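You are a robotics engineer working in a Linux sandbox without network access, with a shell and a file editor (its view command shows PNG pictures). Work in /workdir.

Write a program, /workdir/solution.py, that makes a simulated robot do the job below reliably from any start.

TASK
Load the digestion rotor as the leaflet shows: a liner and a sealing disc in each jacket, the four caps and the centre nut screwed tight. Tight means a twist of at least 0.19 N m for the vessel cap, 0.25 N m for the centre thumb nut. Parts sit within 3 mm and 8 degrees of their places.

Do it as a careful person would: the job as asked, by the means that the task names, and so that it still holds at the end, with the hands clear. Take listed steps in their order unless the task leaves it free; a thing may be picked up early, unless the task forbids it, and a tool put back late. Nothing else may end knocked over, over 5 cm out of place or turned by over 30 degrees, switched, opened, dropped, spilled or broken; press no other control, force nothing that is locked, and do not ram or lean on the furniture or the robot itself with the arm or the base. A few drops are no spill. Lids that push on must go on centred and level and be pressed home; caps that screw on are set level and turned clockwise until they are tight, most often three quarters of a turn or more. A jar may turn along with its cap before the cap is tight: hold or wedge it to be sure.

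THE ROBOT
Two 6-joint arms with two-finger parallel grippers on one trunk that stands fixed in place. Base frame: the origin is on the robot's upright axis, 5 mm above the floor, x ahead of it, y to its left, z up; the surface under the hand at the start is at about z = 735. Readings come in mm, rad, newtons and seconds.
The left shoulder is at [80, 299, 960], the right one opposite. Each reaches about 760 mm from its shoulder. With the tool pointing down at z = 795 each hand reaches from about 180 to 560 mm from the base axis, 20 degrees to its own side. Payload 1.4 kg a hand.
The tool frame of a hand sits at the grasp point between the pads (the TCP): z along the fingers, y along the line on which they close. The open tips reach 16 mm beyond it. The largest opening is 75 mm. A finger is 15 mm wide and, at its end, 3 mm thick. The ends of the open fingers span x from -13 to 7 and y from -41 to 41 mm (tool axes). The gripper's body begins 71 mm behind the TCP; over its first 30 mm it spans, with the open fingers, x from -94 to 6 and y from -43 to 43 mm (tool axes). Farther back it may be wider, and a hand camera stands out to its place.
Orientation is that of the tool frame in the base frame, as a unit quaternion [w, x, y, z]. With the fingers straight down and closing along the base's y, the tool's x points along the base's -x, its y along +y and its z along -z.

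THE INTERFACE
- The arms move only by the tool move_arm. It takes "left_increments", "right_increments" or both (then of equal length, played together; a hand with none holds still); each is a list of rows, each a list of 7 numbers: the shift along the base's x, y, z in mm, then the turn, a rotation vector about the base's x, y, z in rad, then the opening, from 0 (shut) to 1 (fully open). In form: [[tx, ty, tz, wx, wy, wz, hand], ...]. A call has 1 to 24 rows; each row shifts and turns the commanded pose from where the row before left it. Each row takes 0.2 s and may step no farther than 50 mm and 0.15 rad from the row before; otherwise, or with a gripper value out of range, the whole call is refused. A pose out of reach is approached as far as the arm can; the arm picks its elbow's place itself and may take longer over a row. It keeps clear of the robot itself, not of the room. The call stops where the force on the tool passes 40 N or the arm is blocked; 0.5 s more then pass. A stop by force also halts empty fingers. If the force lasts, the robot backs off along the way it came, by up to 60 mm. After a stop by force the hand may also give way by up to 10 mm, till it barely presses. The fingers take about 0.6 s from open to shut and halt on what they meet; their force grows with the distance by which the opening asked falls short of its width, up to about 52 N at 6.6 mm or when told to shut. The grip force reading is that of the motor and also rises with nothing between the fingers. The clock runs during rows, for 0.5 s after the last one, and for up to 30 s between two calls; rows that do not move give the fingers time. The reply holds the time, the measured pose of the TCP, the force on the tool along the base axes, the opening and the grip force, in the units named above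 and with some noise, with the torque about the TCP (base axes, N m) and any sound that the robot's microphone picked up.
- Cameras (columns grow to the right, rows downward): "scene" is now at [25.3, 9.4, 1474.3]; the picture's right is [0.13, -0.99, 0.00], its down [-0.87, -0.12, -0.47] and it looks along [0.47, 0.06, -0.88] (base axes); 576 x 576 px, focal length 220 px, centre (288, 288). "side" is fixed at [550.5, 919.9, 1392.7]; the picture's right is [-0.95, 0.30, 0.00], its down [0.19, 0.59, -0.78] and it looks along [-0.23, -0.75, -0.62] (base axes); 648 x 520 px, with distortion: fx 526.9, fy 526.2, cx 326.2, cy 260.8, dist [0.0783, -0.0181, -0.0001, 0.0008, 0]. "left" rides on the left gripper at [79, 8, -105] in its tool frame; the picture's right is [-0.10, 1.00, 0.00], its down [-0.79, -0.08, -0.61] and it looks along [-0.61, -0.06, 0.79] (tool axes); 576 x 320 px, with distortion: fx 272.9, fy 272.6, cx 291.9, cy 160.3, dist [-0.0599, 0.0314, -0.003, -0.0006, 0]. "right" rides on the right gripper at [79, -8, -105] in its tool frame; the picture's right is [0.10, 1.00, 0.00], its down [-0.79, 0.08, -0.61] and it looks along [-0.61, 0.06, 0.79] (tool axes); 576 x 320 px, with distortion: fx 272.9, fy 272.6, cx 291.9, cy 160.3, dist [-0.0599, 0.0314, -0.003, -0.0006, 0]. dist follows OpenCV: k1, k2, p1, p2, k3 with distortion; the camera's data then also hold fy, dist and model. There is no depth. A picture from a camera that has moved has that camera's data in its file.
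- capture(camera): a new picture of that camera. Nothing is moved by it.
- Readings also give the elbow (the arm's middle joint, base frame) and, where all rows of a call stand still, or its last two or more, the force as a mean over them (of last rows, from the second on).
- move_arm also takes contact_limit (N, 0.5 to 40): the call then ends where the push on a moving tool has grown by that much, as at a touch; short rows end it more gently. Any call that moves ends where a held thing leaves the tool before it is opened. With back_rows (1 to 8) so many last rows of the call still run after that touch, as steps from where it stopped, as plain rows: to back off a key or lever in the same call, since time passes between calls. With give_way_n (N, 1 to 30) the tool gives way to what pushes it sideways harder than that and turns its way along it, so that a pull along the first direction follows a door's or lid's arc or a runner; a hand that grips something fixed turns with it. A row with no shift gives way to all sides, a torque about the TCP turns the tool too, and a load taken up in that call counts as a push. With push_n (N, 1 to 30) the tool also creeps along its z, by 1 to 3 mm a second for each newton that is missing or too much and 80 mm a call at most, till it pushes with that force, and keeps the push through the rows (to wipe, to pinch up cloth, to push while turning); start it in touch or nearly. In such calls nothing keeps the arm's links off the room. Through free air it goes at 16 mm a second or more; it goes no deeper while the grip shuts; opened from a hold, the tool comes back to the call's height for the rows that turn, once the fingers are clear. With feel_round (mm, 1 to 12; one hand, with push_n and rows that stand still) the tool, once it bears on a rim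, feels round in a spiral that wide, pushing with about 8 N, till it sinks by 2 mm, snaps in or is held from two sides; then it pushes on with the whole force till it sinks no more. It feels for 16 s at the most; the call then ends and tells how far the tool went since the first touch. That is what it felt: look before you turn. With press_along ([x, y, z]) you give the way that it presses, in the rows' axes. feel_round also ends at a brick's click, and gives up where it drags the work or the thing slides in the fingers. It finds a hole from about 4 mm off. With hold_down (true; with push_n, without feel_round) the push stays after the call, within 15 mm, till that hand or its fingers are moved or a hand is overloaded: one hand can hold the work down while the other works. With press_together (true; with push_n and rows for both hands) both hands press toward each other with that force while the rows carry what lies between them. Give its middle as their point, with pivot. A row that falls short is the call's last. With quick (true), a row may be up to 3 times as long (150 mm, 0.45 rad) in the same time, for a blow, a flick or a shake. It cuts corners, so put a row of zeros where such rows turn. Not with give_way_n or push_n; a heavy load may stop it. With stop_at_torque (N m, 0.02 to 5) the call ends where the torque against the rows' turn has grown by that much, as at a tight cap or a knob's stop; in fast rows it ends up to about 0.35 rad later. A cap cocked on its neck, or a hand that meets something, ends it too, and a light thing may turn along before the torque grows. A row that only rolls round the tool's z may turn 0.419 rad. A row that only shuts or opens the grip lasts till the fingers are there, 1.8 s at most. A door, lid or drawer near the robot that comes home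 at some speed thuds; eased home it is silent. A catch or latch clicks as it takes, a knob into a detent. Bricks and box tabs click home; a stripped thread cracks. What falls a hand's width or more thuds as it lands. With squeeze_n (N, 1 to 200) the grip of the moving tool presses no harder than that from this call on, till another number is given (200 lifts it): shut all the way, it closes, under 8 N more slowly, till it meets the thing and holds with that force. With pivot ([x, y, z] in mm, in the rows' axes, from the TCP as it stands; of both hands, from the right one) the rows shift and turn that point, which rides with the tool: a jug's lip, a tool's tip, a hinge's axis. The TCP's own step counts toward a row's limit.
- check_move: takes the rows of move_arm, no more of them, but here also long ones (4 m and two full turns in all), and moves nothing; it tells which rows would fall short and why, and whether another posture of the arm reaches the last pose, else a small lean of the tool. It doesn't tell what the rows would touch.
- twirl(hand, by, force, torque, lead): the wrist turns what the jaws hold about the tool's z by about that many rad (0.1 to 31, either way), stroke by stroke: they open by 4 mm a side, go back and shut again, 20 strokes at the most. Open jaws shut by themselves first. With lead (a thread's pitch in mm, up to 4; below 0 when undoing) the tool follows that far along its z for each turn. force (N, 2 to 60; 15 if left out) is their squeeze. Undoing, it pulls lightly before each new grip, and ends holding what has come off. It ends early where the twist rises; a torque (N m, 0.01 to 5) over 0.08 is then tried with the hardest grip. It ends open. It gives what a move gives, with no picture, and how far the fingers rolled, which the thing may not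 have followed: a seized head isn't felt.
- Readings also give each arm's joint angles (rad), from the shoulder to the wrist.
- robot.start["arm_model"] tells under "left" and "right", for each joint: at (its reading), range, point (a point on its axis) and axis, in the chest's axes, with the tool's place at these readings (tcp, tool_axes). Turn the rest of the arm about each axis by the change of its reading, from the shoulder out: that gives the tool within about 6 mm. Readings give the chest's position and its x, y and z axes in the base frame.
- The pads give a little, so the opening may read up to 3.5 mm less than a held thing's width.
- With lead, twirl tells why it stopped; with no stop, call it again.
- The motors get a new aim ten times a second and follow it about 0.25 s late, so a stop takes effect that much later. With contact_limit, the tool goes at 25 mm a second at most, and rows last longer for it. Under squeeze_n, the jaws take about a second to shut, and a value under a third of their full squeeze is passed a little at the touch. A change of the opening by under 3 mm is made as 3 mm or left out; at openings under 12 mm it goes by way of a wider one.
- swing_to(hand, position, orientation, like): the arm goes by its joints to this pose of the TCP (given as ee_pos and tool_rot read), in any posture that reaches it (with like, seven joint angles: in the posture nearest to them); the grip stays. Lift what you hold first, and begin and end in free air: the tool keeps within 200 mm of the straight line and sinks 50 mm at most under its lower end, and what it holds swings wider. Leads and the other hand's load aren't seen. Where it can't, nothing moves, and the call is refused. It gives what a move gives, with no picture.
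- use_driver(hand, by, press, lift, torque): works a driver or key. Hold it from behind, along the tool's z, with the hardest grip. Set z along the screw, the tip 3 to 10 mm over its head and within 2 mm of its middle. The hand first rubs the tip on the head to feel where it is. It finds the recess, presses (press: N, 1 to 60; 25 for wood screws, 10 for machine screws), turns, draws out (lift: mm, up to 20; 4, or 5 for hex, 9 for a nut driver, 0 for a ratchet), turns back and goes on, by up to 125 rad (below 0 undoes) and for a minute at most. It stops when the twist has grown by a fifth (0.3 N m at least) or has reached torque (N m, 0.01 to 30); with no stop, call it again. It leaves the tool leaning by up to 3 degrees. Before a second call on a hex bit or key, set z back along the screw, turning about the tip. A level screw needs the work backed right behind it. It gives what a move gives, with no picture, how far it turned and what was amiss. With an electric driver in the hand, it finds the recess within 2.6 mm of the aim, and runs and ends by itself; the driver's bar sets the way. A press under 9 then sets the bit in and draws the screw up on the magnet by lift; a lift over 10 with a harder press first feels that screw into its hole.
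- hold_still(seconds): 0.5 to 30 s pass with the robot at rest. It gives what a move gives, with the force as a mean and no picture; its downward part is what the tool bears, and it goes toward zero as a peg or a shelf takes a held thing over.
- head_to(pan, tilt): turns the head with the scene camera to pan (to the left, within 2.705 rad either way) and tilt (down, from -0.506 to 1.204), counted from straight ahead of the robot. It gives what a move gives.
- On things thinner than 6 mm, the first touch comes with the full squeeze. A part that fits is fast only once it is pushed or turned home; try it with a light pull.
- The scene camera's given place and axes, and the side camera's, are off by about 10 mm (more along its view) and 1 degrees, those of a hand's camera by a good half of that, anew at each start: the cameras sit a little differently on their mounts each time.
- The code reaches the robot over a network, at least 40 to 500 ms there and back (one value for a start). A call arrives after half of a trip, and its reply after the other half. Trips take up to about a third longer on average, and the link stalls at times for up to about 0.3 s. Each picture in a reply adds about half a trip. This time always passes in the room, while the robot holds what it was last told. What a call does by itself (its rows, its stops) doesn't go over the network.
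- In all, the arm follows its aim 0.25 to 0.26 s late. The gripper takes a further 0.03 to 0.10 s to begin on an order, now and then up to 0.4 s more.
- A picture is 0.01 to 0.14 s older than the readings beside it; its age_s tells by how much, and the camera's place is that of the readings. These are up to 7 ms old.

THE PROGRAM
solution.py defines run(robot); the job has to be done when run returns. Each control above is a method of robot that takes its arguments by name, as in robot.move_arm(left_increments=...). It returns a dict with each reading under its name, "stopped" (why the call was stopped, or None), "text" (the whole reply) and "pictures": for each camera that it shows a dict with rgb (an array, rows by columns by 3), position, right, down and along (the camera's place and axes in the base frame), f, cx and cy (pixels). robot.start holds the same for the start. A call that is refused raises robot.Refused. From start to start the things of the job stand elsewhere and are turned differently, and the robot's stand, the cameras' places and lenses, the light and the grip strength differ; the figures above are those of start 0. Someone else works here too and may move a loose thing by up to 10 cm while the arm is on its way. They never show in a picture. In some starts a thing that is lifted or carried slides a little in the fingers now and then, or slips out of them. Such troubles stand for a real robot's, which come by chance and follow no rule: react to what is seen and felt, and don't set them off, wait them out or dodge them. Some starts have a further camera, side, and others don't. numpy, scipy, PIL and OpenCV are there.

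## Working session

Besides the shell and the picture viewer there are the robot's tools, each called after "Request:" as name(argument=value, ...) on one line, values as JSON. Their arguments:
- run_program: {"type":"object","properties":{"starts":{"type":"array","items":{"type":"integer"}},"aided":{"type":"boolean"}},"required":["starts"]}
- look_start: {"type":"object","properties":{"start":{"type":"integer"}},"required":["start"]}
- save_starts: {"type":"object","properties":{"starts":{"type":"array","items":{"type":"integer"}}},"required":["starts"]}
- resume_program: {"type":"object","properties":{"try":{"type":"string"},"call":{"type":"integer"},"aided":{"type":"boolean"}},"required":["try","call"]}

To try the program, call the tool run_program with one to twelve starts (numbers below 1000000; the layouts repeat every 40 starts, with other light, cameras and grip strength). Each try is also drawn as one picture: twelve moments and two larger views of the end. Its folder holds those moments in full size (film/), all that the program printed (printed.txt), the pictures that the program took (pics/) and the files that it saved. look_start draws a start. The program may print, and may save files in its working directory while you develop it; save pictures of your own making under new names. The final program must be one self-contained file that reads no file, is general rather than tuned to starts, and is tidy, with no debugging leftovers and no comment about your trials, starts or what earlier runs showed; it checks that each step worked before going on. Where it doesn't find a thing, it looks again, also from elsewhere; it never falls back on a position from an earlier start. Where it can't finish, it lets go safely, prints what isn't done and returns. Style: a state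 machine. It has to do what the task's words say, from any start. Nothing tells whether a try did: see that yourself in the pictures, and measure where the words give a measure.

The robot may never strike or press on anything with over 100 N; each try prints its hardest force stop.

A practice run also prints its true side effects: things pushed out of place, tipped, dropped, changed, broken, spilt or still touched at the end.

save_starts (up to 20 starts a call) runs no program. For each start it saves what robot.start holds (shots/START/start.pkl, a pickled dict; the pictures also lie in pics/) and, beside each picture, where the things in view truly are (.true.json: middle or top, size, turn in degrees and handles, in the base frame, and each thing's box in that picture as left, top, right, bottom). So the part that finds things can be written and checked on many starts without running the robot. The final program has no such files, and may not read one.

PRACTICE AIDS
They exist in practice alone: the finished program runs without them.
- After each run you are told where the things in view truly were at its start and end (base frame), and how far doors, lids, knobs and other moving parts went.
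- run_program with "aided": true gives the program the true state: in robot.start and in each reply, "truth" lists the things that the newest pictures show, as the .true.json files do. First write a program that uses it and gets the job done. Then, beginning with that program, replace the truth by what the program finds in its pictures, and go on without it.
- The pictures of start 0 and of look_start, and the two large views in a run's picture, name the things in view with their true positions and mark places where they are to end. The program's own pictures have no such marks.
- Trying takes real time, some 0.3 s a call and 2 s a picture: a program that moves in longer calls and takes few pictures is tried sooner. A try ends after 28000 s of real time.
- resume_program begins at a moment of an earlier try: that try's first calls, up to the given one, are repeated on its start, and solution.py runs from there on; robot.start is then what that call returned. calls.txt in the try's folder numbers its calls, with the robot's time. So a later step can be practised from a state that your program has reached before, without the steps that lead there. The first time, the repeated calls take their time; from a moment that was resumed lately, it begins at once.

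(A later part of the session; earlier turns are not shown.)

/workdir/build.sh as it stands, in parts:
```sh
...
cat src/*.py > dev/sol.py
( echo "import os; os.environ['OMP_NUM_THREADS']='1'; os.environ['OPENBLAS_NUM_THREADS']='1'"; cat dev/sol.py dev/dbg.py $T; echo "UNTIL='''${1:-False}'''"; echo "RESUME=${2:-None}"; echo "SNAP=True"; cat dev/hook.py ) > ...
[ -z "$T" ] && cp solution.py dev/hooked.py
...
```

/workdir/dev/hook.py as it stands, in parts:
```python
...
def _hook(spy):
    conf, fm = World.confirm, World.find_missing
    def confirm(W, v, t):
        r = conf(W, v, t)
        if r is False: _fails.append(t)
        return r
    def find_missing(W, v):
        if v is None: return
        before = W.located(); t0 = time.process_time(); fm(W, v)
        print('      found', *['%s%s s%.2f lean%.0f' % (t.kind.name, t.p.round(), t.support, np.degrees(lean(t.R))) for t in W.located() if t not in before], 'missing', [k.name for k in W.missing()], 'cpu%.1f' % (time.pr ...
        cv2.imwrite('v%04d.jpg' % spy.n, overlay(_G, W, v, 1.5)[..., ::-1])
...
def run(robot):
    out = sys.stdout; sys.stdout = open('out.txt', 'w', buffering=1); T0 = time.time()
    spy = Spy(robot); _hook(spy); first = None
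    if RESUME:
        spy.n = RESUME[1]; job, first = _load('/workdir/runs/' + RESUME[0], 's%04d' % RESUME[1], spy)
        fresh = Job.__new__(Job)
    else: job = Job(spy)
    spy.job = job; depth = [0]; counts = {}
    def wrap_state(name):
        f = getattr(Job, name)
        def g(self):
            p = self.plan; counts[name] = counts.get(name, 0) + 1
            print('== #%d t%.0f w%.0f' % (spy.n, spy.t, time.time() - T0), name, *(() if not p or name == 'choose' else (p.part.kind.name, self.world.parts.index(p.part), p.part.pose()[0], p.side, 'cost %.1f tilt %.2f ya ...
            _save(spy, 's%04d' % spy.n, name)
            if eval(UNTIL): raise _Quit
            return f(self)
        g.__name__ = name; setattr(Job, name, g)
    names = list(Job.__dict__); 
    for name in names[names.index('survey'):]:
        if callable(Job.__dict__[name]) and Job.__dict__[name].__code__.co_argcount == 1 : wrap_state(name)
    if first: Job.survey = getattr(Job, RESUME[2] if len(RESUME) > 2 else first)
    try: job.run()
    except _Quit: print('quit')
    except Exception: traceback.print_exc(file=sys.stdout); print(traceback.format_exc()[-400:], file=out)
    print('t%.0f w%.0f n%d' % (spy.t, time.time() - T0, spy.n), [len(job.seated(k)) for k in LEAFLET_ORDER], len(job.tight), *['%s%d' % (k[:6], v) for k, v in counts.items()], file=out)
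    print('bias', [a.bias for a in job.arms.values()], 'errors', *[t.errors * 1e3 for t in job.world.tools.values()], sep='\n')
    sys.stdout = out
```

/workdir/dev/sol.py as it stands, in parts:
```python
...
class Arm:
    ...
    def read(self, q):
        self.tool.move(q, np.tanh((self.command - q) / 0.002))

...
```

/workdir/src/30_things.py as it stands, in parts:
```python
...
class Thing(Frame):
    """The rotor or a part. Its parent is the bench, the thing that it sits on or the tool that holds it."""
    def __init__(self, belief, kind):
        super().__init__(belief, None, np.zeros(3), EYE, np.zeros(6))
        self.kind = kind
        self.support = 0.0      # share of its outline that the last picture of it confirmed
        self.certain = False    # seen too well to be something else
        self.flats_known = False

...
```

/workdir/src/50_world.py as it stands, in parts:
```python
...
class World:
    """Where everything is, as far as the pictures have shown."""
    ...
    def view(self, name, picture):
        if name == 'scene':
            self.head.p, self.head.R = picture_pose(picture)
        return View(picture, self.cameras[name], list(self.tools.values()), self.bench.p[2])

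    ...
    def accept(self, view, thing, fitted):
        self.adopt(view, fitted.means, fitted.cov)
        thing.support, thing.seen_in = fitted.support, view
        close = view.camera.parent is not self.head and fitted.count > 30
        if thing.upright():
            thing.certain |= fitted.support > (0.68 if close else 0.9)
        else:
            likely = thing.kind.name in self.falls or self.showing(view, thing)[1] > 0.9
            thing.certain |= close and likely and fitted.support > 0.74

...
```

```bash
cd /workdir && sed -n 1,340p src/80_job.py
```

```text
# ---------------------------------------------------------------- the job

# A place for one part: the thing that takes it, and the foot of the seated part in that thing's frame.
Seat = namedtuple('Seat', 'kind base foot')
Thread = namedtuple('Thread', 'angle length torque')
SKEWS = (0.0, 0.8, -0.8)     # directions to look from, one after another
THREADS = {CAP.name: Thread(6 * PI, 7.5, 0.19), NUT.name: Thread(12.16 * PI, 7.6, 0.25)}


class Job:
    """The state machine: each state is a method that returns the next state."""

    def __init__(self, robot):
        self.robot, self.world = robot, World(robot.start)
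        self.arms = {}
        self.arms.update({side: Arm(robot, self.world, side, self.arms) for side in SIDES})
        self.arm = self.arms['left']
        self.plan = None
        self.tight = set()
        self.turned = 0.0           # how far the cap or nut in work has been turned
        self.found = 0              # how many things the last search left located
        self.setbacks = Counter()   # by part and state
        self.failed = []            # plans that did not work, and where the part was then

    def run(self):
        state = self.survey
        while state:
            try:
                state = state()
            except (Stopped, self.robot.Refused) as trouble:
                print('A move did not go through:', trouble)
                state = self.recover if self.may_retry(None, 'move', 40) else \
                    self.finish if self.may_retry(None, 'finish', 3) else self.report

    # ---- looking

    def use(self, side):
        if side != self.arm.side:
            self.arm.park()
        self.arm = self.arms[side]
        return self.arm

    def glance(self):
        return self.world.observe('scene', self.robot.capture(camera='scene')['pictures']['scene'])

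    def overview(self):
        for arm in self.arms.values():
            arm.park()
        return self.glance()

    def look_at(self, target, skew=0.0, sides=None, axis=None):
        sides = sides or sorted(SIDES, key=lambda side: side != self.arm.side)
        side, q = viewing_angles(self.world, sides, target, skew, axis)
        if side is None:
            return None
        arm = self.use(side)
        arm.gap = FULL_GAP
        arm.travel(q)
        return arm.look()

    def look_past(self, p, R):
        """Look at the rotor from beside this pose, at which the held shield would hide it."""
        arm, obstacles = self.arm, Obstacles(self.world)
        places = p + 120 * R[:, 1], p - 120 * R[:, 1]
        shape = np.vstack([hand_points(arm.tool.gap), carried_points(arm.held())])
        costs = [posture_cost(arm.tool, place, R, shape, obstacles, 0) + 0.02 * apart(place, arm.tool.pose()[0])
                 for place in places]
        if min(costs) < math.inf:
            arm.reach(places[np.argmin(costs)], R)
            arm.look()

    def dismiss(self, part):
        self.world.dismissed += [] if part.certain else [(part.kind, part.centre())]
        part.parent = None

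    def lose(self, part):
        """Note that a part has fallen or toppled at about its place."""
        self.world.falls[part.kind.name] = part.centre()
        part.put(None, *part.pose(), np.zeros(6))

    def find_in(self, view):
        """Find missing parts in a view, and look more closely at those that may be something else."""
        world = self.world
        for _ in range(30):
            world.find_missing(view)
            part = next((part for part in world.parts if part.parent is world.bench and not part.certain), None)
            if part is None:
                break
            skew = SKEWS[world.dismissals(part.kind, part.centre()) % 3]
            view = self.look_at(part.centre(), skew, axis=part.R[:, 2] if part.lying() else None)
            if view and part in view.seen and part.lying():
                world.find_ends(view, part)
            if not part.certain:
                self.dismiss(part)

    # ---- planning

    def may_retry(self, part, step, limit):
        self.setbacks[part, step] += 1
        return self.setbacks[part, step] <= limit

    def note_failure(self):
        self.failed.append((self.plan, self.plan.part.centre()))

    def failures(self, part, within=math.inf):
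        return [plan for plan, place in self.failed if plan.part is part and apart(place, part.centre()) < within]

    def taking_costs(self, part):
        costs = bench_costs(self.world, part, grip_place(part)) + 3 * len(self.failures(part, 20))
        for plan in self.failures(part):
            likeness = np.exp(-(wrap(YAWS - plan.yaw) / 0.5) ** 2 - ((TILTS[:, None] - plan.tilt) / 0.3) ** 2)
            costs[SIDES.index(plan.side)] += 3 * likeness
        return costs

    def seated(self, kind, base=None):
        return [part for part in self.world.parts
                if part.kind is kind and isinstance(part.parent, Thing) and base in (None, part.parent)]

    def slack(self):
        return [part for part in self.seated(CAP) + self.seated(NUT) if part not in self.tight]

    def open_seats(self, kind):
        rotor = self.world.rotor
        if kind is JACKET:
            return [Seat(kind, rotor, socket + up(kind.seat)) for socket in SOCKETS
                    if all(apart(socket, jacket.p) > 20 for jacket in self.seated(JACKET))]
        bases, floor = ([rotor], 0) if kind.count == 1 else (self.seated(JACKET), JACKET.seat)
        return [Seat(kind, base, up(kind.seat - floor)) for base in bases if not self.seated(kind, base)]

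    def around(self, kind, base):
        """The obstacles for a hand that works on a part of this kind: all but the stack that the part is on."""
        stack = [part for part in self.world.loose(kind) if part.perched()]
        if base is not self.world.rotor:
            stack += [base] + [part for part in self.world.parts if part.parent is base]
        elif kind is not JACKET:
            stack += [base] + self.seated(kind)
        return Obstacles(self.world, stack)

    @staticmethod
    def place_of(seat):
        p, R = seat.base.pose()
        mouth = p + R @ (seat.foot + up(seat.kind.entry - seat.kind.seat))
        return mouth - up(seat.kind.entry - seat.kind.seat)

    def make_plan(self, parts, seats):
        """The cheapest way to bring one of the upright parts to one of the seats, if need be by way of the bench."""
        world, kind = self.world, parts[0].kind
        taking = [self.taking_costs(part) for part in parts]
        putting = [posture_costs(world, self.place_of(seat) + up(kind.grip), release_gap(kind),
                                 self.around(kind, seat.base), kind.entry - kind.seat + 22) + poor_view(kind) for seat in seats]
        plans = []
        for part, take in zip(parts, taking):
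            turn = bearing(world.rotor.R[:, 0]) - bearing(part.R[:, 0]) if part.flats_known else None
            for seat, put in zip(seats, putting):
                cost, side, tilt, yaw = best_pair(take, put, turn)
                plans.append(Plan(cost + (side != self.arm.side), part, side, tilt, yaw, seat))
        if min(plan.cost for plan in plans) > 6:
            part, take = min(zip(parts, taking), key=lambda pair: pair[1].min())
            plans.append(plan_relay(world, part, take, putting))
        return cheapest(plans)

    def plan_aside(self, part):
        return plan_relay(self.world, part, self.taking_costs(part), [poor_view(part.kind)[None]])

    def plan_ahead(self):
        """How to bring out, while there is still room, a part that the loaded rotor would shut in."""
        world, (middle, _) = self.world, self.world.rotor.pose()
        loaded = Obstacles(world, world.parts, [(*middle[:2], SHIELD.radius, middle[2] + SHIELD.seat)])
        for part in world.parts:
            if part.parent is world.bench and part.upright() and apart(part.p, middle) < 300 and \
                    posture_costs(world, grip_place(part), pick_gap(part.kind), loaded, HOVER).min() > 15:
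                plan = self.plan_aside(part)
                plan = plan if plan.cost < DRAG_COST else cheapest([plan, plan_dragging(world, part)])
                if plan.cost < 2 * DRAG_COST and self.may_retry(part, 'ahead', 14):
                    return plan
        return NO_PLAN

    def plan_taking(self, parts):
        """How to seat one of the parts, or else how to stand one up."""
        upright = [part for part in parts if part.upright()]
        plans = [self.make_plan(upright, self.open_seats(parts[0].kind))] if upright else []
        if cheapest(plans).cost > DRAG_COST:
            plans += [plan_righting(self.world, part, 7 * len(self.failures(part, 20)), self.setbacks[part, 'laid'])
                      for part in parts if part not in upright]
        return cheapest(plans)

    def plan_clearing(self, part):
        """How to set aside a neighbour that is in the way of taking a part."""
        bench = self.world.bench
        neighbours = [other for other in self.world.parts if other is not part and other.parent is bench and
                      other.upright() and apart(other.p, part.centre()) < other.kind.radius + other.kind.height + 45]
        plans = [self.plan_aside(other) for other in neighbours if self.setbacks[other, 'set down'] < 3]
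        plan = cheapest([plan._replace(cost=0.3 * plan.cost + 0.1 * apart(plan.part.p, part.centre()))
                         for plan in plans if plan.part])
        if plan.cost == math.inf:
            return NO_PLAN
        for other in neighbours:
            other.parent = None
        onward = self.plan_taking([part]).cost
        for other in neighbours:
            other.parent = bench
        return plan._replace(cost=plan.cost + onward)

    def plan_step(self, kind):
        """How to take the next part of a kind, or else how to make room for that."""
        parts = [part for part in self.world.loose(kind)
                 if len(self.failures(part)) < 10 and self.setbacks[part, 'set down'] < 25]
        parts = [part for part in parts if part.perched()] or parts
        plans = [self.plan_taking(parts)] if parts else []
        if cheapest(plans).cost > 20:
            plans += [self.plan_clearing(part) for part in parts]
        if cheapest(plans).cost > DRAG_COST:
            plans += [plan_dragging(self.world, part, 4 * self.setbacks[part, 'drag'])
                      for part in parts if part.p[2] < 50 and self.setbacks[part, 'drag'] < 20]
        return cheapest(plans)

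    def upright_tilt(self):
        """The tilt of the tool at which its part is upright."""
        axis = self.arm.held().R[:, 2]
        return math.atan2(-axis[0], -axis[2])

    def holding_pose(self, foot, yaw):
        """The pose of the tool, at this yaw, that holds its part upright with the foot there."""
        part, R = self.arm.held(), tool_axes(yaw, self.upright_tilt())
        R = swing(R @ part.R[:, 2], up(1)) @ R
        return foot - R @ part.p, R

    def leaving_pose(self, spot, R):
        """The pose of the tool, with these axes, at which its part touches the bench with its middle over a spot."""
        part = self.arm.held()
        axis = R @ part.R[:, 2]
        return spot + up(extent(part.kind, -axis[2])) - axis * part.kind.height / 2 - R @ part.p, R

    def plan_leaving(self):
        """A spot and the tool's axes to leave its part with: as planned, or else upright, or else as it was taken."""
        world, plan, part = self.world, self.plan, self.arm.held()
        spots = ([] if plan.spot is None else [plan.spot]) + free_spots(world, part, 12)
        ways = ([plan.laying] if plan.laying else []) + [(None, self.upright_tilt()), (None, plan.tilt)]
        obstacles, shape = Obstacles(world), hand_points(pick_gap(part.kind))
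        least, best = math.inf, (np.r_[part.centre()[:2], world.bench.p[2]], self.arm.tool.pose()[1])
        for rank, ((wanted, tilt), spot) in enumerate(itertools.product(ways, spots)):
            for slack, yaw in grid(SLACKS, YAWS) if least > 2 * rank + 10 else []:
                R = tool_axes(yaw, tilt + slack)
                cost = posture_cost(self.arm.tool, *self.leaving_pose(spot, R), shape, obstacles, HOVER)
                cost += 2 * rank + SLACK_COST * abs(slack) + (0 if wanted is None else 8 * abs(wrap(yaw - wanted)))
                if cost < least:
                    least, best = cost, (spot, R)
        return best

    def matching_yaw(self, yaw):
        """The nearest yaw of the tool at which a held jacket's flats match the sockets'."""
        part = self.arm.held()
        if part.kind is not JACKET or not self.plan.seat:
            return yaw
        flats = self.holding_pose(np.zeros(3), yaw)[1] @ part.R[:, 0]
        return yaw + wrap(bearing(self.world.rotor.R[:, 0]) - bearing(flats), PI / 3)

    def best_holding_yaw(self, foot, obstacles, rise):
        shape = hand_points(release_gap(self.arm.held().kind))
        yaws = {round(wrap(self.matching_yaw(yaw)), 4) for yaw in YAWS}
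        cost, yaw = min((posture_cost(self.arm.tool, *self.holding_pose(foot, yaw), shape, obstacles, rise), yaw)
                        for yaw in yaws)
        return yaw if cost < math.inf else None

    def over_seat(self, height):
        """The pose that holds the part over its seat; after two misses the aim is varied in a spiral."""
        misses = self.setbacks[self.plan.part, 'insert']
        shift = rz(2.4 * misses) @ [1.5 * math.sqrt(max(0, misses - 1)), 0, height]
        return self.holding_pose(self.place_of(self.plan.seat) + shift, self.matching_yaw(self.plan.yaw))

    def height_over_seat(self):
        return self.plan.part.pose()[0][2] - self.place_of(self.plan.seat)[2]

    def touched_rotor(self, hard=1.0):
        self.world.rotor.loosen(hard * np.array([.5, .5, 0, 0, 0, .01]))

    def misfit(self, foot, allowed):
        """Look at the part just let go: how far it is from sitting level with its foot there. None if no view shows it."""
        world, part, base = self.world, self.plan.part, self.plan.seat.base
        R, middle = rz(bearing(part.pose_in(base)[1][:, 0])), part.centre()
        part.put(world.bench, *part.pose_in(world.bench), [3, 3, 4, .06, .06, .05])
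        for skew in (None, *SKEWS[::-1]):
            view = self.arm.look() if skew is None else self.look_at(middle, skew)
            if view and (world.find_seated(view, part, base, foot, R) or part in view.seen):
                p, axes = part.pose_in(base)
                misfit = max(p[2] - foot[2], 22 * lean(axes), 0.4 * apart(p, foot))
                if misfit < allowed:
                    part.put(base, foot, R, [.3, .3, .1, 0, 0, .02] if base is world.rotor else np.zeros(6))
                return misfit
        return None

    def take_back(self, lost=False):
        """Count a part that does not sit in its seat as loose, or as lost."""
        part, bench = self.plan.part, self.world.bench
        part.put(bench, *part.pose_in(bench), [2, 2, 2, .05, .05, .05])
        if lost:
            self.lose(part)
        self.note_failure()
        return self.choose

    def give_up(self, kind):
        """Forget the loose parts of a kind, of which none can be taken, and search for others."""
        world = self.world
        world.falls.setdefault(kind.name, world.rotor.p)
        world.dismissed = 3 * [(kind, part.centre()) for part in world.loose(kind)]
        for part in world.loose(kind):
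            part.parent = None
        self.failed.clear()
        return self.search

    def turn(self, target):
        """Turn the seated cap or nut stroke by stroke until it has been turned so far clockwise in all.

        True if the twist has stopped the hand twice running before that."""
        part, seat, kind = self.plan.part, self.plan.seat, self.plan.part.kind
        thread, sense, stops = THREADS[kind.name], np.sign(target - self.turned), 0
        lowest = self.place_of(seat) + up(kind.grip - thread.length)
        costs = posture_costs(self.world, lowest, release_gap(kind), self.around(kind, seat.base), 45)
        side, tilt, low, high = best_stroke(costs, self.arm.side)
        arm, middle = self.use(side), (low + high) / 2

        def pose(yaw, rise=0.0):
            R = tool_axes(yaw, tilt)
            return grip_place(part) + up(rise - 1) - R @ GRIP_POINT, R

        def arc(start, end, step, rise=0.0):
            yaws = np.linspace(start, end, math.ceil(abs(end - start) / step) + 1)[1:]
            path = [arm.tool.solve(*pose(yaw, rise)) for yaw in yaws]
            if any(q is None or q[2] < JOINT_LOW[2] + 0.12 for q in path):
                raise Stopped('the stroke is out of reach')
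            return path

        def yaw_now():
            return middle + wrap(tool_yaw(arm.tool.pose()[1]) - middle)

        arm.gap = release_gap(kind)
        arm.reach(*pose(middle, 28))
        arm.look()
        if arm.off_by(*pose(middle, 28), GRIP_POINT) > 20:
            raise Stopped('the rotor has moved')
```

```bash
cd /workdir && sed -n 340,660p src/80_job.py
```

```text
            raise Stopped('the rotor has moved')
        arm.settle(*pose(middle, 28), GRIP_POINT, 3.5)
        arm.glide((*pose(middle), 6))
        while stops < 2 and sense * (target - self.turned) > 0:
            start, end = middle + sense * (high - middle) * np.array([not stops, -1])
            arm.follow(arc(yaw_now(), start, 0.3), quick=True)
            self.touched_rotor(1 + 4 * stops)
            arm.look()
            arm.settle(*pose(start), GRIP_POINT, 2.5)
            arm.grip(0)
            if arm.off_by(*pose(start), GRIP_POINT) > 10:
                raise Stopped('the fingers have shut in the wrong place')
            start = yaw_now()
            brisk = 0 if stops else thread.angle - 1 - self.turned
            slow_from = end if sense < 0 else max(end, start - max(0.08, brisk))
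            try:
                arm.follow(arc(start, slow_from, 0.22, -1.5 * sense) + arc(slow_from, end, 0.04, -1.5), free=False,
                           quick=True, stop_at_torque=thread.torque + (0.05 if sense > 0 else 0.5))
                stops = 0
            except Stopped:
                stops = stops + 1 if abs(start - yaw_now()) < 0.35 or sense > 0 and self.turned > thread.angle + 1 else 1
            self.turned += start - yaw_now()
            part.p = seat.foot - up(thread.length * np.clip(self.turned / thread.angle, 0, 1))
            arm.grip(release_gap(kind))
        arm.rise(30)
        self.touched_rotor(5)
        return stops == 2

    def abandon(self):
        """Note that the plan did not work, and get the hand free for another."""
        self.note_failure()
        if self.arm.held():
            self.plan.part.flats_known = False
            return self.set_down
        self.arm.rise(HOVER)
        return self.choose

    # ---- states

    def survey(self):
        """Find everything from above, then learn each arm's errors by looking at the rotor."""
        world = self.world
        for side in SIDES:
            world.fit_fingers(world.view(side, self.robot.start['pictures'][side]))
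        view = self.overview()
        world.find_bench(view)
        world.find_missing(view)
        world.clutter = Clutter(world, view)
        for spot in grid((420, 560, 280), (0, 180, -180, 360, -360), [world.bench.p[2] + 30]):
            if world.rotor.parent is None:
                self.look_at(spot)
        if world.rotor.parent is None:
            return self.finish
        for side in ('right', 'left'):
            for skew in (0.8, -0.8):
                self.look_at(world.rotor.pose()[0] + up(30), skew, [side])
        return self.search

    def search(self):
        """Look for what is missing from the head, then from the hands till every spot of the bench has been seen."""
        world = self.world
        for _ in range(6):
            dismissed, view = len(world.dismissed), self.overview()
            self.find_in(view)
            if len(world.dismissed) == dismissed:
                break
        spots = 30 * np.unique(np.rint(world.spots / 30), axis=0) + world.bench.p + up(10)
        for thing in world.located():
            spots = spots[norm(spots[:, :2] - thing.centre()[:2]) > thing.kind.radius + 12]
        unlikely = 400.0 * world.plainly_shown(view, spots) + 10 * np.maximum(0, CHEST_PLATE[1][0] - spots[:, 0]) + \
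            (norm(spots[:, :2] - self.plan.part.centre()[:2]) if self.plan else spots[:, 0] - spots[:, 1] / 4)
        spots, skew = spots[np.argsort(unlikely)], SKEWS[self.setbacks[None, 'search'] % 3]
        while len(spots) and world.missing():
            view = self.look_at(spots[0], skew)
            seen = world.plainly_shown(view, spots) | (norm(spots - spots[0]) < 45) if view else np.arange(len(spots)) == 0
            spots = spots[~seen]
            self.find_in(view)
        self.found = len(world.located())
        return self.choose

    def choose(self):
        """Take the leaflet's next step."""
        world = self.world
        self.glance()
        if len(world.located()) < self.found:
            return self.search
        kind = next((kind for kind in LEAFLET_ORDER if self.open_seats(kind)), None)
        plan = self.plan_ahead() if kind is JACKET and not self.seated(JACKET) else NO_PLAN
        plan = plan if plan.cost < math.inf else self.plan_step(kind)
        if plan.cost == math.inf:
            return self.give_up(kind) if kind and self.may_retry(None, 'search', 4) else self.finish
        self.plan = plan
        if plan.dragging is not None:
            return self.drag
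        return self.inspect if kind is JACKET and plan.seat and not plan.part.flats_known else self.approach

    def drag(self):
        """Set the shut fingertips on the part and draw it along the bench."""
        plan, part, (offset, R) = self.plan, self.plan.part, self.plan.dragging
        arm = self.use(plan.side)
        self.setbacks[part, 'drag'] += 1
        arm.gap, step = DRAG_GAP, (plan.spot - top_of(part)) / 5
        arm.reach(above(top_of(part), 25) + offset, R)
        part.loosen([2, 2, 0, 0, 0, 0])
        arm.look()
        if part.parent is None or arm.off_by(above(top_of(part), 25) + offset, R, GRIP_POINT) > 15:
            return self.choose
        arm.settle(top_of(part) + offset + up(9), R, GRIP_POINT, 2)
        start = top_of(part) + offset - up(max(9, apart(part.p, ARM_BASE[arm.side]) / 40))    # a stretched arm is softer
        arm.glide((start, R, 4), free=False)
        for count in range(1, 6):
            arm.glide((start + count * step, R, 4), free=False)
            part.put(self.world.bench, part.p + step / 2, part.R, [6, 6, .2, .003, .003, .1])
            view = arm.look()
            if part not in view.seen or apart(arm.tool.pose()[0], top_of(part) + offset) > 6:
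                break
        part.flats_known = False
        arm.rise(HOVER)
        arm.look()
        return self.choose

    def inspect(self):
        """See how the jacket's foot is turned, and plan the grasp accordingly."""
        jacket = self.plan.part
        for skew in SKEWS:
            if jacket.parent and not jacket.flats_known:
                view = self.look_at(jacket.pose()[0] + up(20), skew, [self.plan.side])
                if view and jacket in view.seen:
                    self.world.find_flats(view, jacket)
        if jacket.parent:
            self.plan = self.make_plan([jacket], self.open_seats(JACKET))
        return self.approach if jacket.parent and self.plan.cost < math.inf else self.choose

    def approach(self):
        """Bring the open hand over the part and look at it closely."""
        plan, part = self.plan, self.plan.part
        arm = self.use(plan.side)
        expected, R = grip_place(part), tool_axes(plan.yaw, plan.tilt, plan.bank)
        arm.gap = pick_gap(part.kind)
        arm.reach(above(expected, HOVER) - R @ GRIP_POINT, R)
        part.loosen([2, 2, 0, 0, 0, 0])
        view = arm.look()
        if part in view.seen and not part.lying() and self.world.find_ends(view, part):
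            return self.choose if self.may_retry(part, 'ends', 8) else self.abandon()
        if part in view.seen and apart(grip_place(part), expected) < 12:
            return self.grasp
        self.note_failure()
        if part not in view.seen and self.world.showing(view, part)[1] > 0.4:
            self.dismiss(part)
            self.find_in(view)
        return self.choose

    def grasp(self):
        """Lower the fingers round the part, shut them, check the width between them, and lift."""
        arm, part, kind = self.arm, self.plan.part, self.plan.part.kind
        expected, R = grip_place(part), tool_axes(self.plan.yaw, self.plan.tilt, self.plan.bank)
        arm.glide((above(expected, 24) - R @ GRIP_POINT, R, 10), (expected - R @ GRIP_POINT, R, 6))
        view = arm.look()
        part.parent = self.world.bench      # from so low down, something else may hide it
        if arm.off_by(grip_place(part) - R @ GRIP_POINT, R, GRIP_POINT) > 10:
            return self.abandon()
        if kind is JACKET and part in view.seen:
            self.world.find_flats(view, part)
        arm.settle(grip_place(part) - R @ GRIP_POINT, R, GRIP_POINT, 1.8)
        arm.grip(0)
        if abs(arm.tool.gap - kind.width) > 4:
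            arm.grip(pick_gap(kind))
            return self.abandon()
        p, axes = part.pose_in(arm.tool)
        held, axes = (p + axes[:, 2] * kind.grip) * [1, 0, 1], swing(axes[:, 2], axes[:, 2] * [1, 0, 1]) @ axes
        part.put(arm.tool, held - axes[:, 2] * kind.grip, axes, [1, .4, 1, .012, .015, .02], GRIP_POINT)
        arm.rise(40)
        self.setbacks[part, 'insert'] = self.setbacks[part, 'align'] = 0
        return self.carry if self.plan.seat else self.set_down

    def set_down(self):
        """Put the held part on a free spot, to take it again in a better way."""
        arm, part, (spot, R) = self.arm, self.arm.held(), self.plan_leaving()
        self.plan = self.plan._replace(seat=None)
        self.setbacks[part, 'set down'] += 1
        arm.reach(*self.leaving_pose(spot + up(30), R))
        arm.look()
        arm.glide((*self.leaving_pose(spot + up(8), R), 10), (*self.leaving_pose(spot - up(2), R), 3), free=False)
        middle, (foot, axes) = part.centre() * [1, 1, 0], resting_pose(part.kind, part.pose()[1])
        arm.grip(pick_gap(part.kind))
        part.put(self.world.bench, middle + foot, axes, [3, 3, .2, .003, .003, .1])
        self.setbacks[part, 'laid'] += not part.upright()
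        arm.rise(HOVER)
        view = arm.look()
        if not part.parent or part not in view.seen and not part.upright():
            self.lose(part)
        return self.choose

    def carry(self):
        arm, seat, kind = self.arm, self.plan.seat, self.plan.part.kind
        rise = kind.entry - kind.seat + 22
        yaw = self.best_holding_yaw(self.place_of(seat), self.around(kind, seat.base), rise)
        if yaw is None:
            return self.set_down
        self.plan = self.plan._replace(yaw=yaw)
        if kind is SHIELD:
            self.look_past(*self.over_seat(rise))
        arm.reach(*self.over_seat(rise))
        return self.align

    def align(self):
        """Look at the held part and its seat together, and bring the one just over the other."""
        arm, part = self.arm, self.plan.part
        height = part.kind.entry - part.kind.seat + 5
        for count in range(4):
            view = arm.look()
            if not self.world.find_held(view, part):
                return self.abandon()
            if part.kind is JACKET and not part.flats_known:
                self.world.find_flats(view, part)
            if arm.off_by(*self.over_seat(self.height_over_seat()), np.array([-50, 0, -100])) > 20:
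                return self.carry if self.may_retry(part, 'align', 8) else self.abandon()
            if count and arm.off_by(*self.over_seat(height), part.p) < 1.3:
                break
            arm.settle(*self.over_seat(height), part.p, 1.3)
        return self.insert

    def insert(self):
        """Lower the part into its seat; if it does not go in, aim again. A jacket is twisted till its flats match."""
        arm, part = self.arm, self.plan.part
        entry, keyed = part.kind.entry - part.kind.seat, part.kind is JACKET
        home, tries = min(0.6 * entry, 7), 3 * part.flats_known if keyed else 30 if part.kind is SHIELD else 6
        arm.glide((*self.over_seat(max(-4, entry - 11)), 2.5), free=False)
        if keyed or entry > 8 and self.height_over_seat() < entry - 4.5:
            arm.glide((*self.over_seat(-3), 6), free=False)
        for twist in (0.05, 0.05, 0.05, -0.2, -0.05, -0.05, 0.15):
            if keyed and self.height_over_seat() > home:
                part.R = part.R @ rz(twist)
                arm.glide((*self.over_seat(-3), 6), free=False)
        self.touched_rotor()
        if self.height_over_seat() < home:
            if part.kind is SHIELD:
                self.world.rotor.p = part.pose()[0] * [1, 1, 0]
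                self.touched_rotor(10)
            return self.release
        arm.rise(entry + 9 - self.height_over_seat(), 6)
        return self.align if self.may_retry(part, 'insert', tries) else self.abandon()

    def release(self):
        arm, part = self.arm, self.plan.part
        arm.grip(part.kind.width + 3.5)
        arm.grip(release_gap(part.kind))
        part.put(self.world.bench, *part.pose_in(self.world.bench), [2, 2, 2, .05, .05, .05])
        arm.rise(30)
        return self.check

    def check(self):
        """See that the part sits in its seat; a cap or the nut may stand a little proud until its thread catches."""
        threaded = self.plan.part.kind.name in THREADS
        allowed, self.turned = 3.4 if threaded else 2.4, 0.0
        misfit = self.misfit(self.plan.seat.foot, allowed)
        if misfit is None or misfit >= allowed:
            return self.take_back(lost=misfit is None)
        return self.screw if threaded else self.choose

    def screw(self):
        """Turn a cap or the nut until it is tight, and see that it has gone down its thread."""
        thread = THREADS[self.plan.part.kind.name]
        stopped = self.turn(thread.angle + 20)
        allowed = 5.0 if self.turned > thread.angle - 2 else 2.4
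        misfit = self.misfit(self.plan.seat.foot - up(thread.length), allowed)
        if misfit is None:
            return self.take_back(lost=True)
        if not stopped or misfit >= allowed:
            return self.unscrew
        self.tight.add(self.plan.part)
        return self.choose

    def unscrew(self):
        """Undo a cap or nut that has jammed or not caught, to set it on afresh."""
        self.turned = min(self.turned, THREADS[self.plan.part.kind.name].angle)
        return self.finish if self.turn(-3) else self.take_back()

    def recover(self):
        """After a move has ended early, back away and find out how things stand."""
        arm, plan, part, empty = self.arm, self.plan, self.arm.held(), self.arm.empty()
        self.touched_rotor(5)
        if part and not empty:
            arm.rise(40)
            return self.carry if plan.seat and self.may_retry(part, 'align', 8) else self.abandon()
        if part:
            self.lose(part)
        arm.grip(min(FULL_GAP, max(arm.gap, release_gap(plan.part.kind) if plan else 0)))
        if part and plan.seat and apart(part.p, self.place_of(plan.seat)) < 8:
            arm.rise(15)
            return self.check
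        arm.rise(40)
        if plan and plan.part in self.slack():
            return self.take_back(lost=True) if empty and self.misfit(plan.part.p, math.inf) is None else self.screw
        if plan and not part:
            self.note_failure()
        return self.choose

    def finish(self):
        """Put down what is held and take the hands away."""
        if self.arm.held():
            self.set_down()
        for arm in self.arms.values():
            arm.park()
        return self.report

    def report(self):
        undone = ['%d x %s not in place' % (kind.count - len(self.seated(kind)), kind.name)
                  for kind in LEAFLET_ORDER if len(self.seated(kind)) < kind.count]
        undone += ['a %s not tight' % part.kind.name for part in self.slack()]
        print('Not done: ' + ', '.join(undone) if undone else 'The rotor is loaded; the caps and the nut are tight.')


def run(robot):
    Job(robot).run()
```

```bash
cd /workdir && python - <<'E'
import re
def sub(f, a, b):
    s=open(f).read(); assert s.count(a)==1,(f,a,s.count(a)); open(f,'w').write(s.replace(a,b))
sub('src/50_world.py',"        thing.support, thing.seen_in = fitted.support, view\n","        view.seen.add(thing)\n")
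sub('src/30_things.py',"        self.support = 0.0      # share of its outline that the last picture of it confirmed\n","")
sub('dev/hook.py',"    conf, fm = World.confirm, World.find_missing\n","""    Thing.support = 0.0; acc = World.accept
    def accept(W, v, t, f):
        acc(W, v, t, f); t.support = f.support
    World.accept = accept
    conf, fm = World.confirm, World.find_missing
""")
sub('dev/hook.py',"    print('t%.0f w%.0f n%d' % (spy.t, time.time() - T0, spy.n),","    import resource\n    print('t%.0f w%.0f n%d mem%d' % (spy.t, time.time() - T0, spy.n, resource.getrusage(resource.RUSAGE_SELF).ru_maxrss // 1024),")
E
diff -r dev/src_047 src | grep -n "seen" ; ./build.sh "spy.n>2500"; python -c "
import ast;ast.parse(open('solution.py').read())"; awk 'length>130' dev/sol.py; ps aux --sort=-rss | head -5; df -h /workdir; du -sh runs
```

```text
89:<         self.seen_in = None     # the last picture that confirmed it
92:>         self.seen = set()       # the things that it has confirmed
99:<         if tool and rotor.seen_in is view and not rotor.flats_known and all(part.parent is not rotor for part in self.parts):
101:>         if tool and rotor in view.seen and not rotor.flats_known and all(part.parent is not rotor for part in self.parts):
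103:<                     part.parent = part.seen_in = None
106:>                     view.seen.discard(part)
108:<         thing.support, thing.seen_in = fitted.support, view
110:>         view.seen.add(thing)
112:<         if part.seen_in is view or len(Outline.of_thing(view, part, self.located()).points) < 22:
114:>         if part in view.seen or len(Outline.of_thing(view, part, self.located()).points) < 22:
117:<             if view and part.seen_in is view and part.lying():
119:>             if view and part in view.seen and part.lying():
121:<             if view and (world.find_seated(view, part, base, foot, R) or part.seen_in is view):
123:>             if view and (world.find_seated(view, part, base, foot, R) or part in view.seen):
125:<             if part.seen_in is not view or apart(arm.tool.pose()[0], top_of(part) + offset) > 6:
127:>             if part not in view.seen or apart(arm.tool.pose()[0], top_of(part) + offset) > 6:
129:<                 if view and jacket.seen_in is view:
131:>                 if view and jacket in view.seen:
133:<         if part.seen_in is view and not part.lying() and self.world.find_ends(view, part):
135:>         if part in view.seen and not part.lying() and self.world.find_ends(view, part):
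137:<         if part.seen_in is view and apart(grip_place(part), expected) < 12:
139:>         if part in view.seen and apart(grip_place(part), expected) < 12:
141:<         if part.seen_in is not view and self.world.showing(view, part)[1] > 0.4:
143:>         if part not in view.seen and self.world.showing(view, part)[1] > 0.4:
145:<         if kind is JACKET and part.seen_in is view:
147:>         if kind is JACKET and part in view.seen:
149:<         if not part.parent or part.seen_in is not view and not part.upright():
151:>         if not part.parent or part not in view.seen and not part.upright():
USER       PID %CPU %MEM    VSZ   RSS TTY      STAT START   TIME COMMAND
root         1  0.7  0.3  66704 14336 ?        S<Ll 07:41   5:13 /process_api --firecracker-init --addr 0.0.0.0:2024 --max-ws-buffer-size 32768 --block-local-connections --log-vsock-port 5002 --control-vsock-port 5001 --listen-vsock-port 2024 --tcp-readiness-only --auth-required
agent    20957  0.0  0.1   7112  4224 ?        R    18:40   0:00 ps aux --sort=-rss
agent     2159  0.0  0.0   5868  3332 ?        Ss   07:43   0:00 bash /dev/fd/3
Filesystem      Size  Used Avail Use% Mounted on
/dev/vda        252G   27G   56G  33% /
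24G	runs
```

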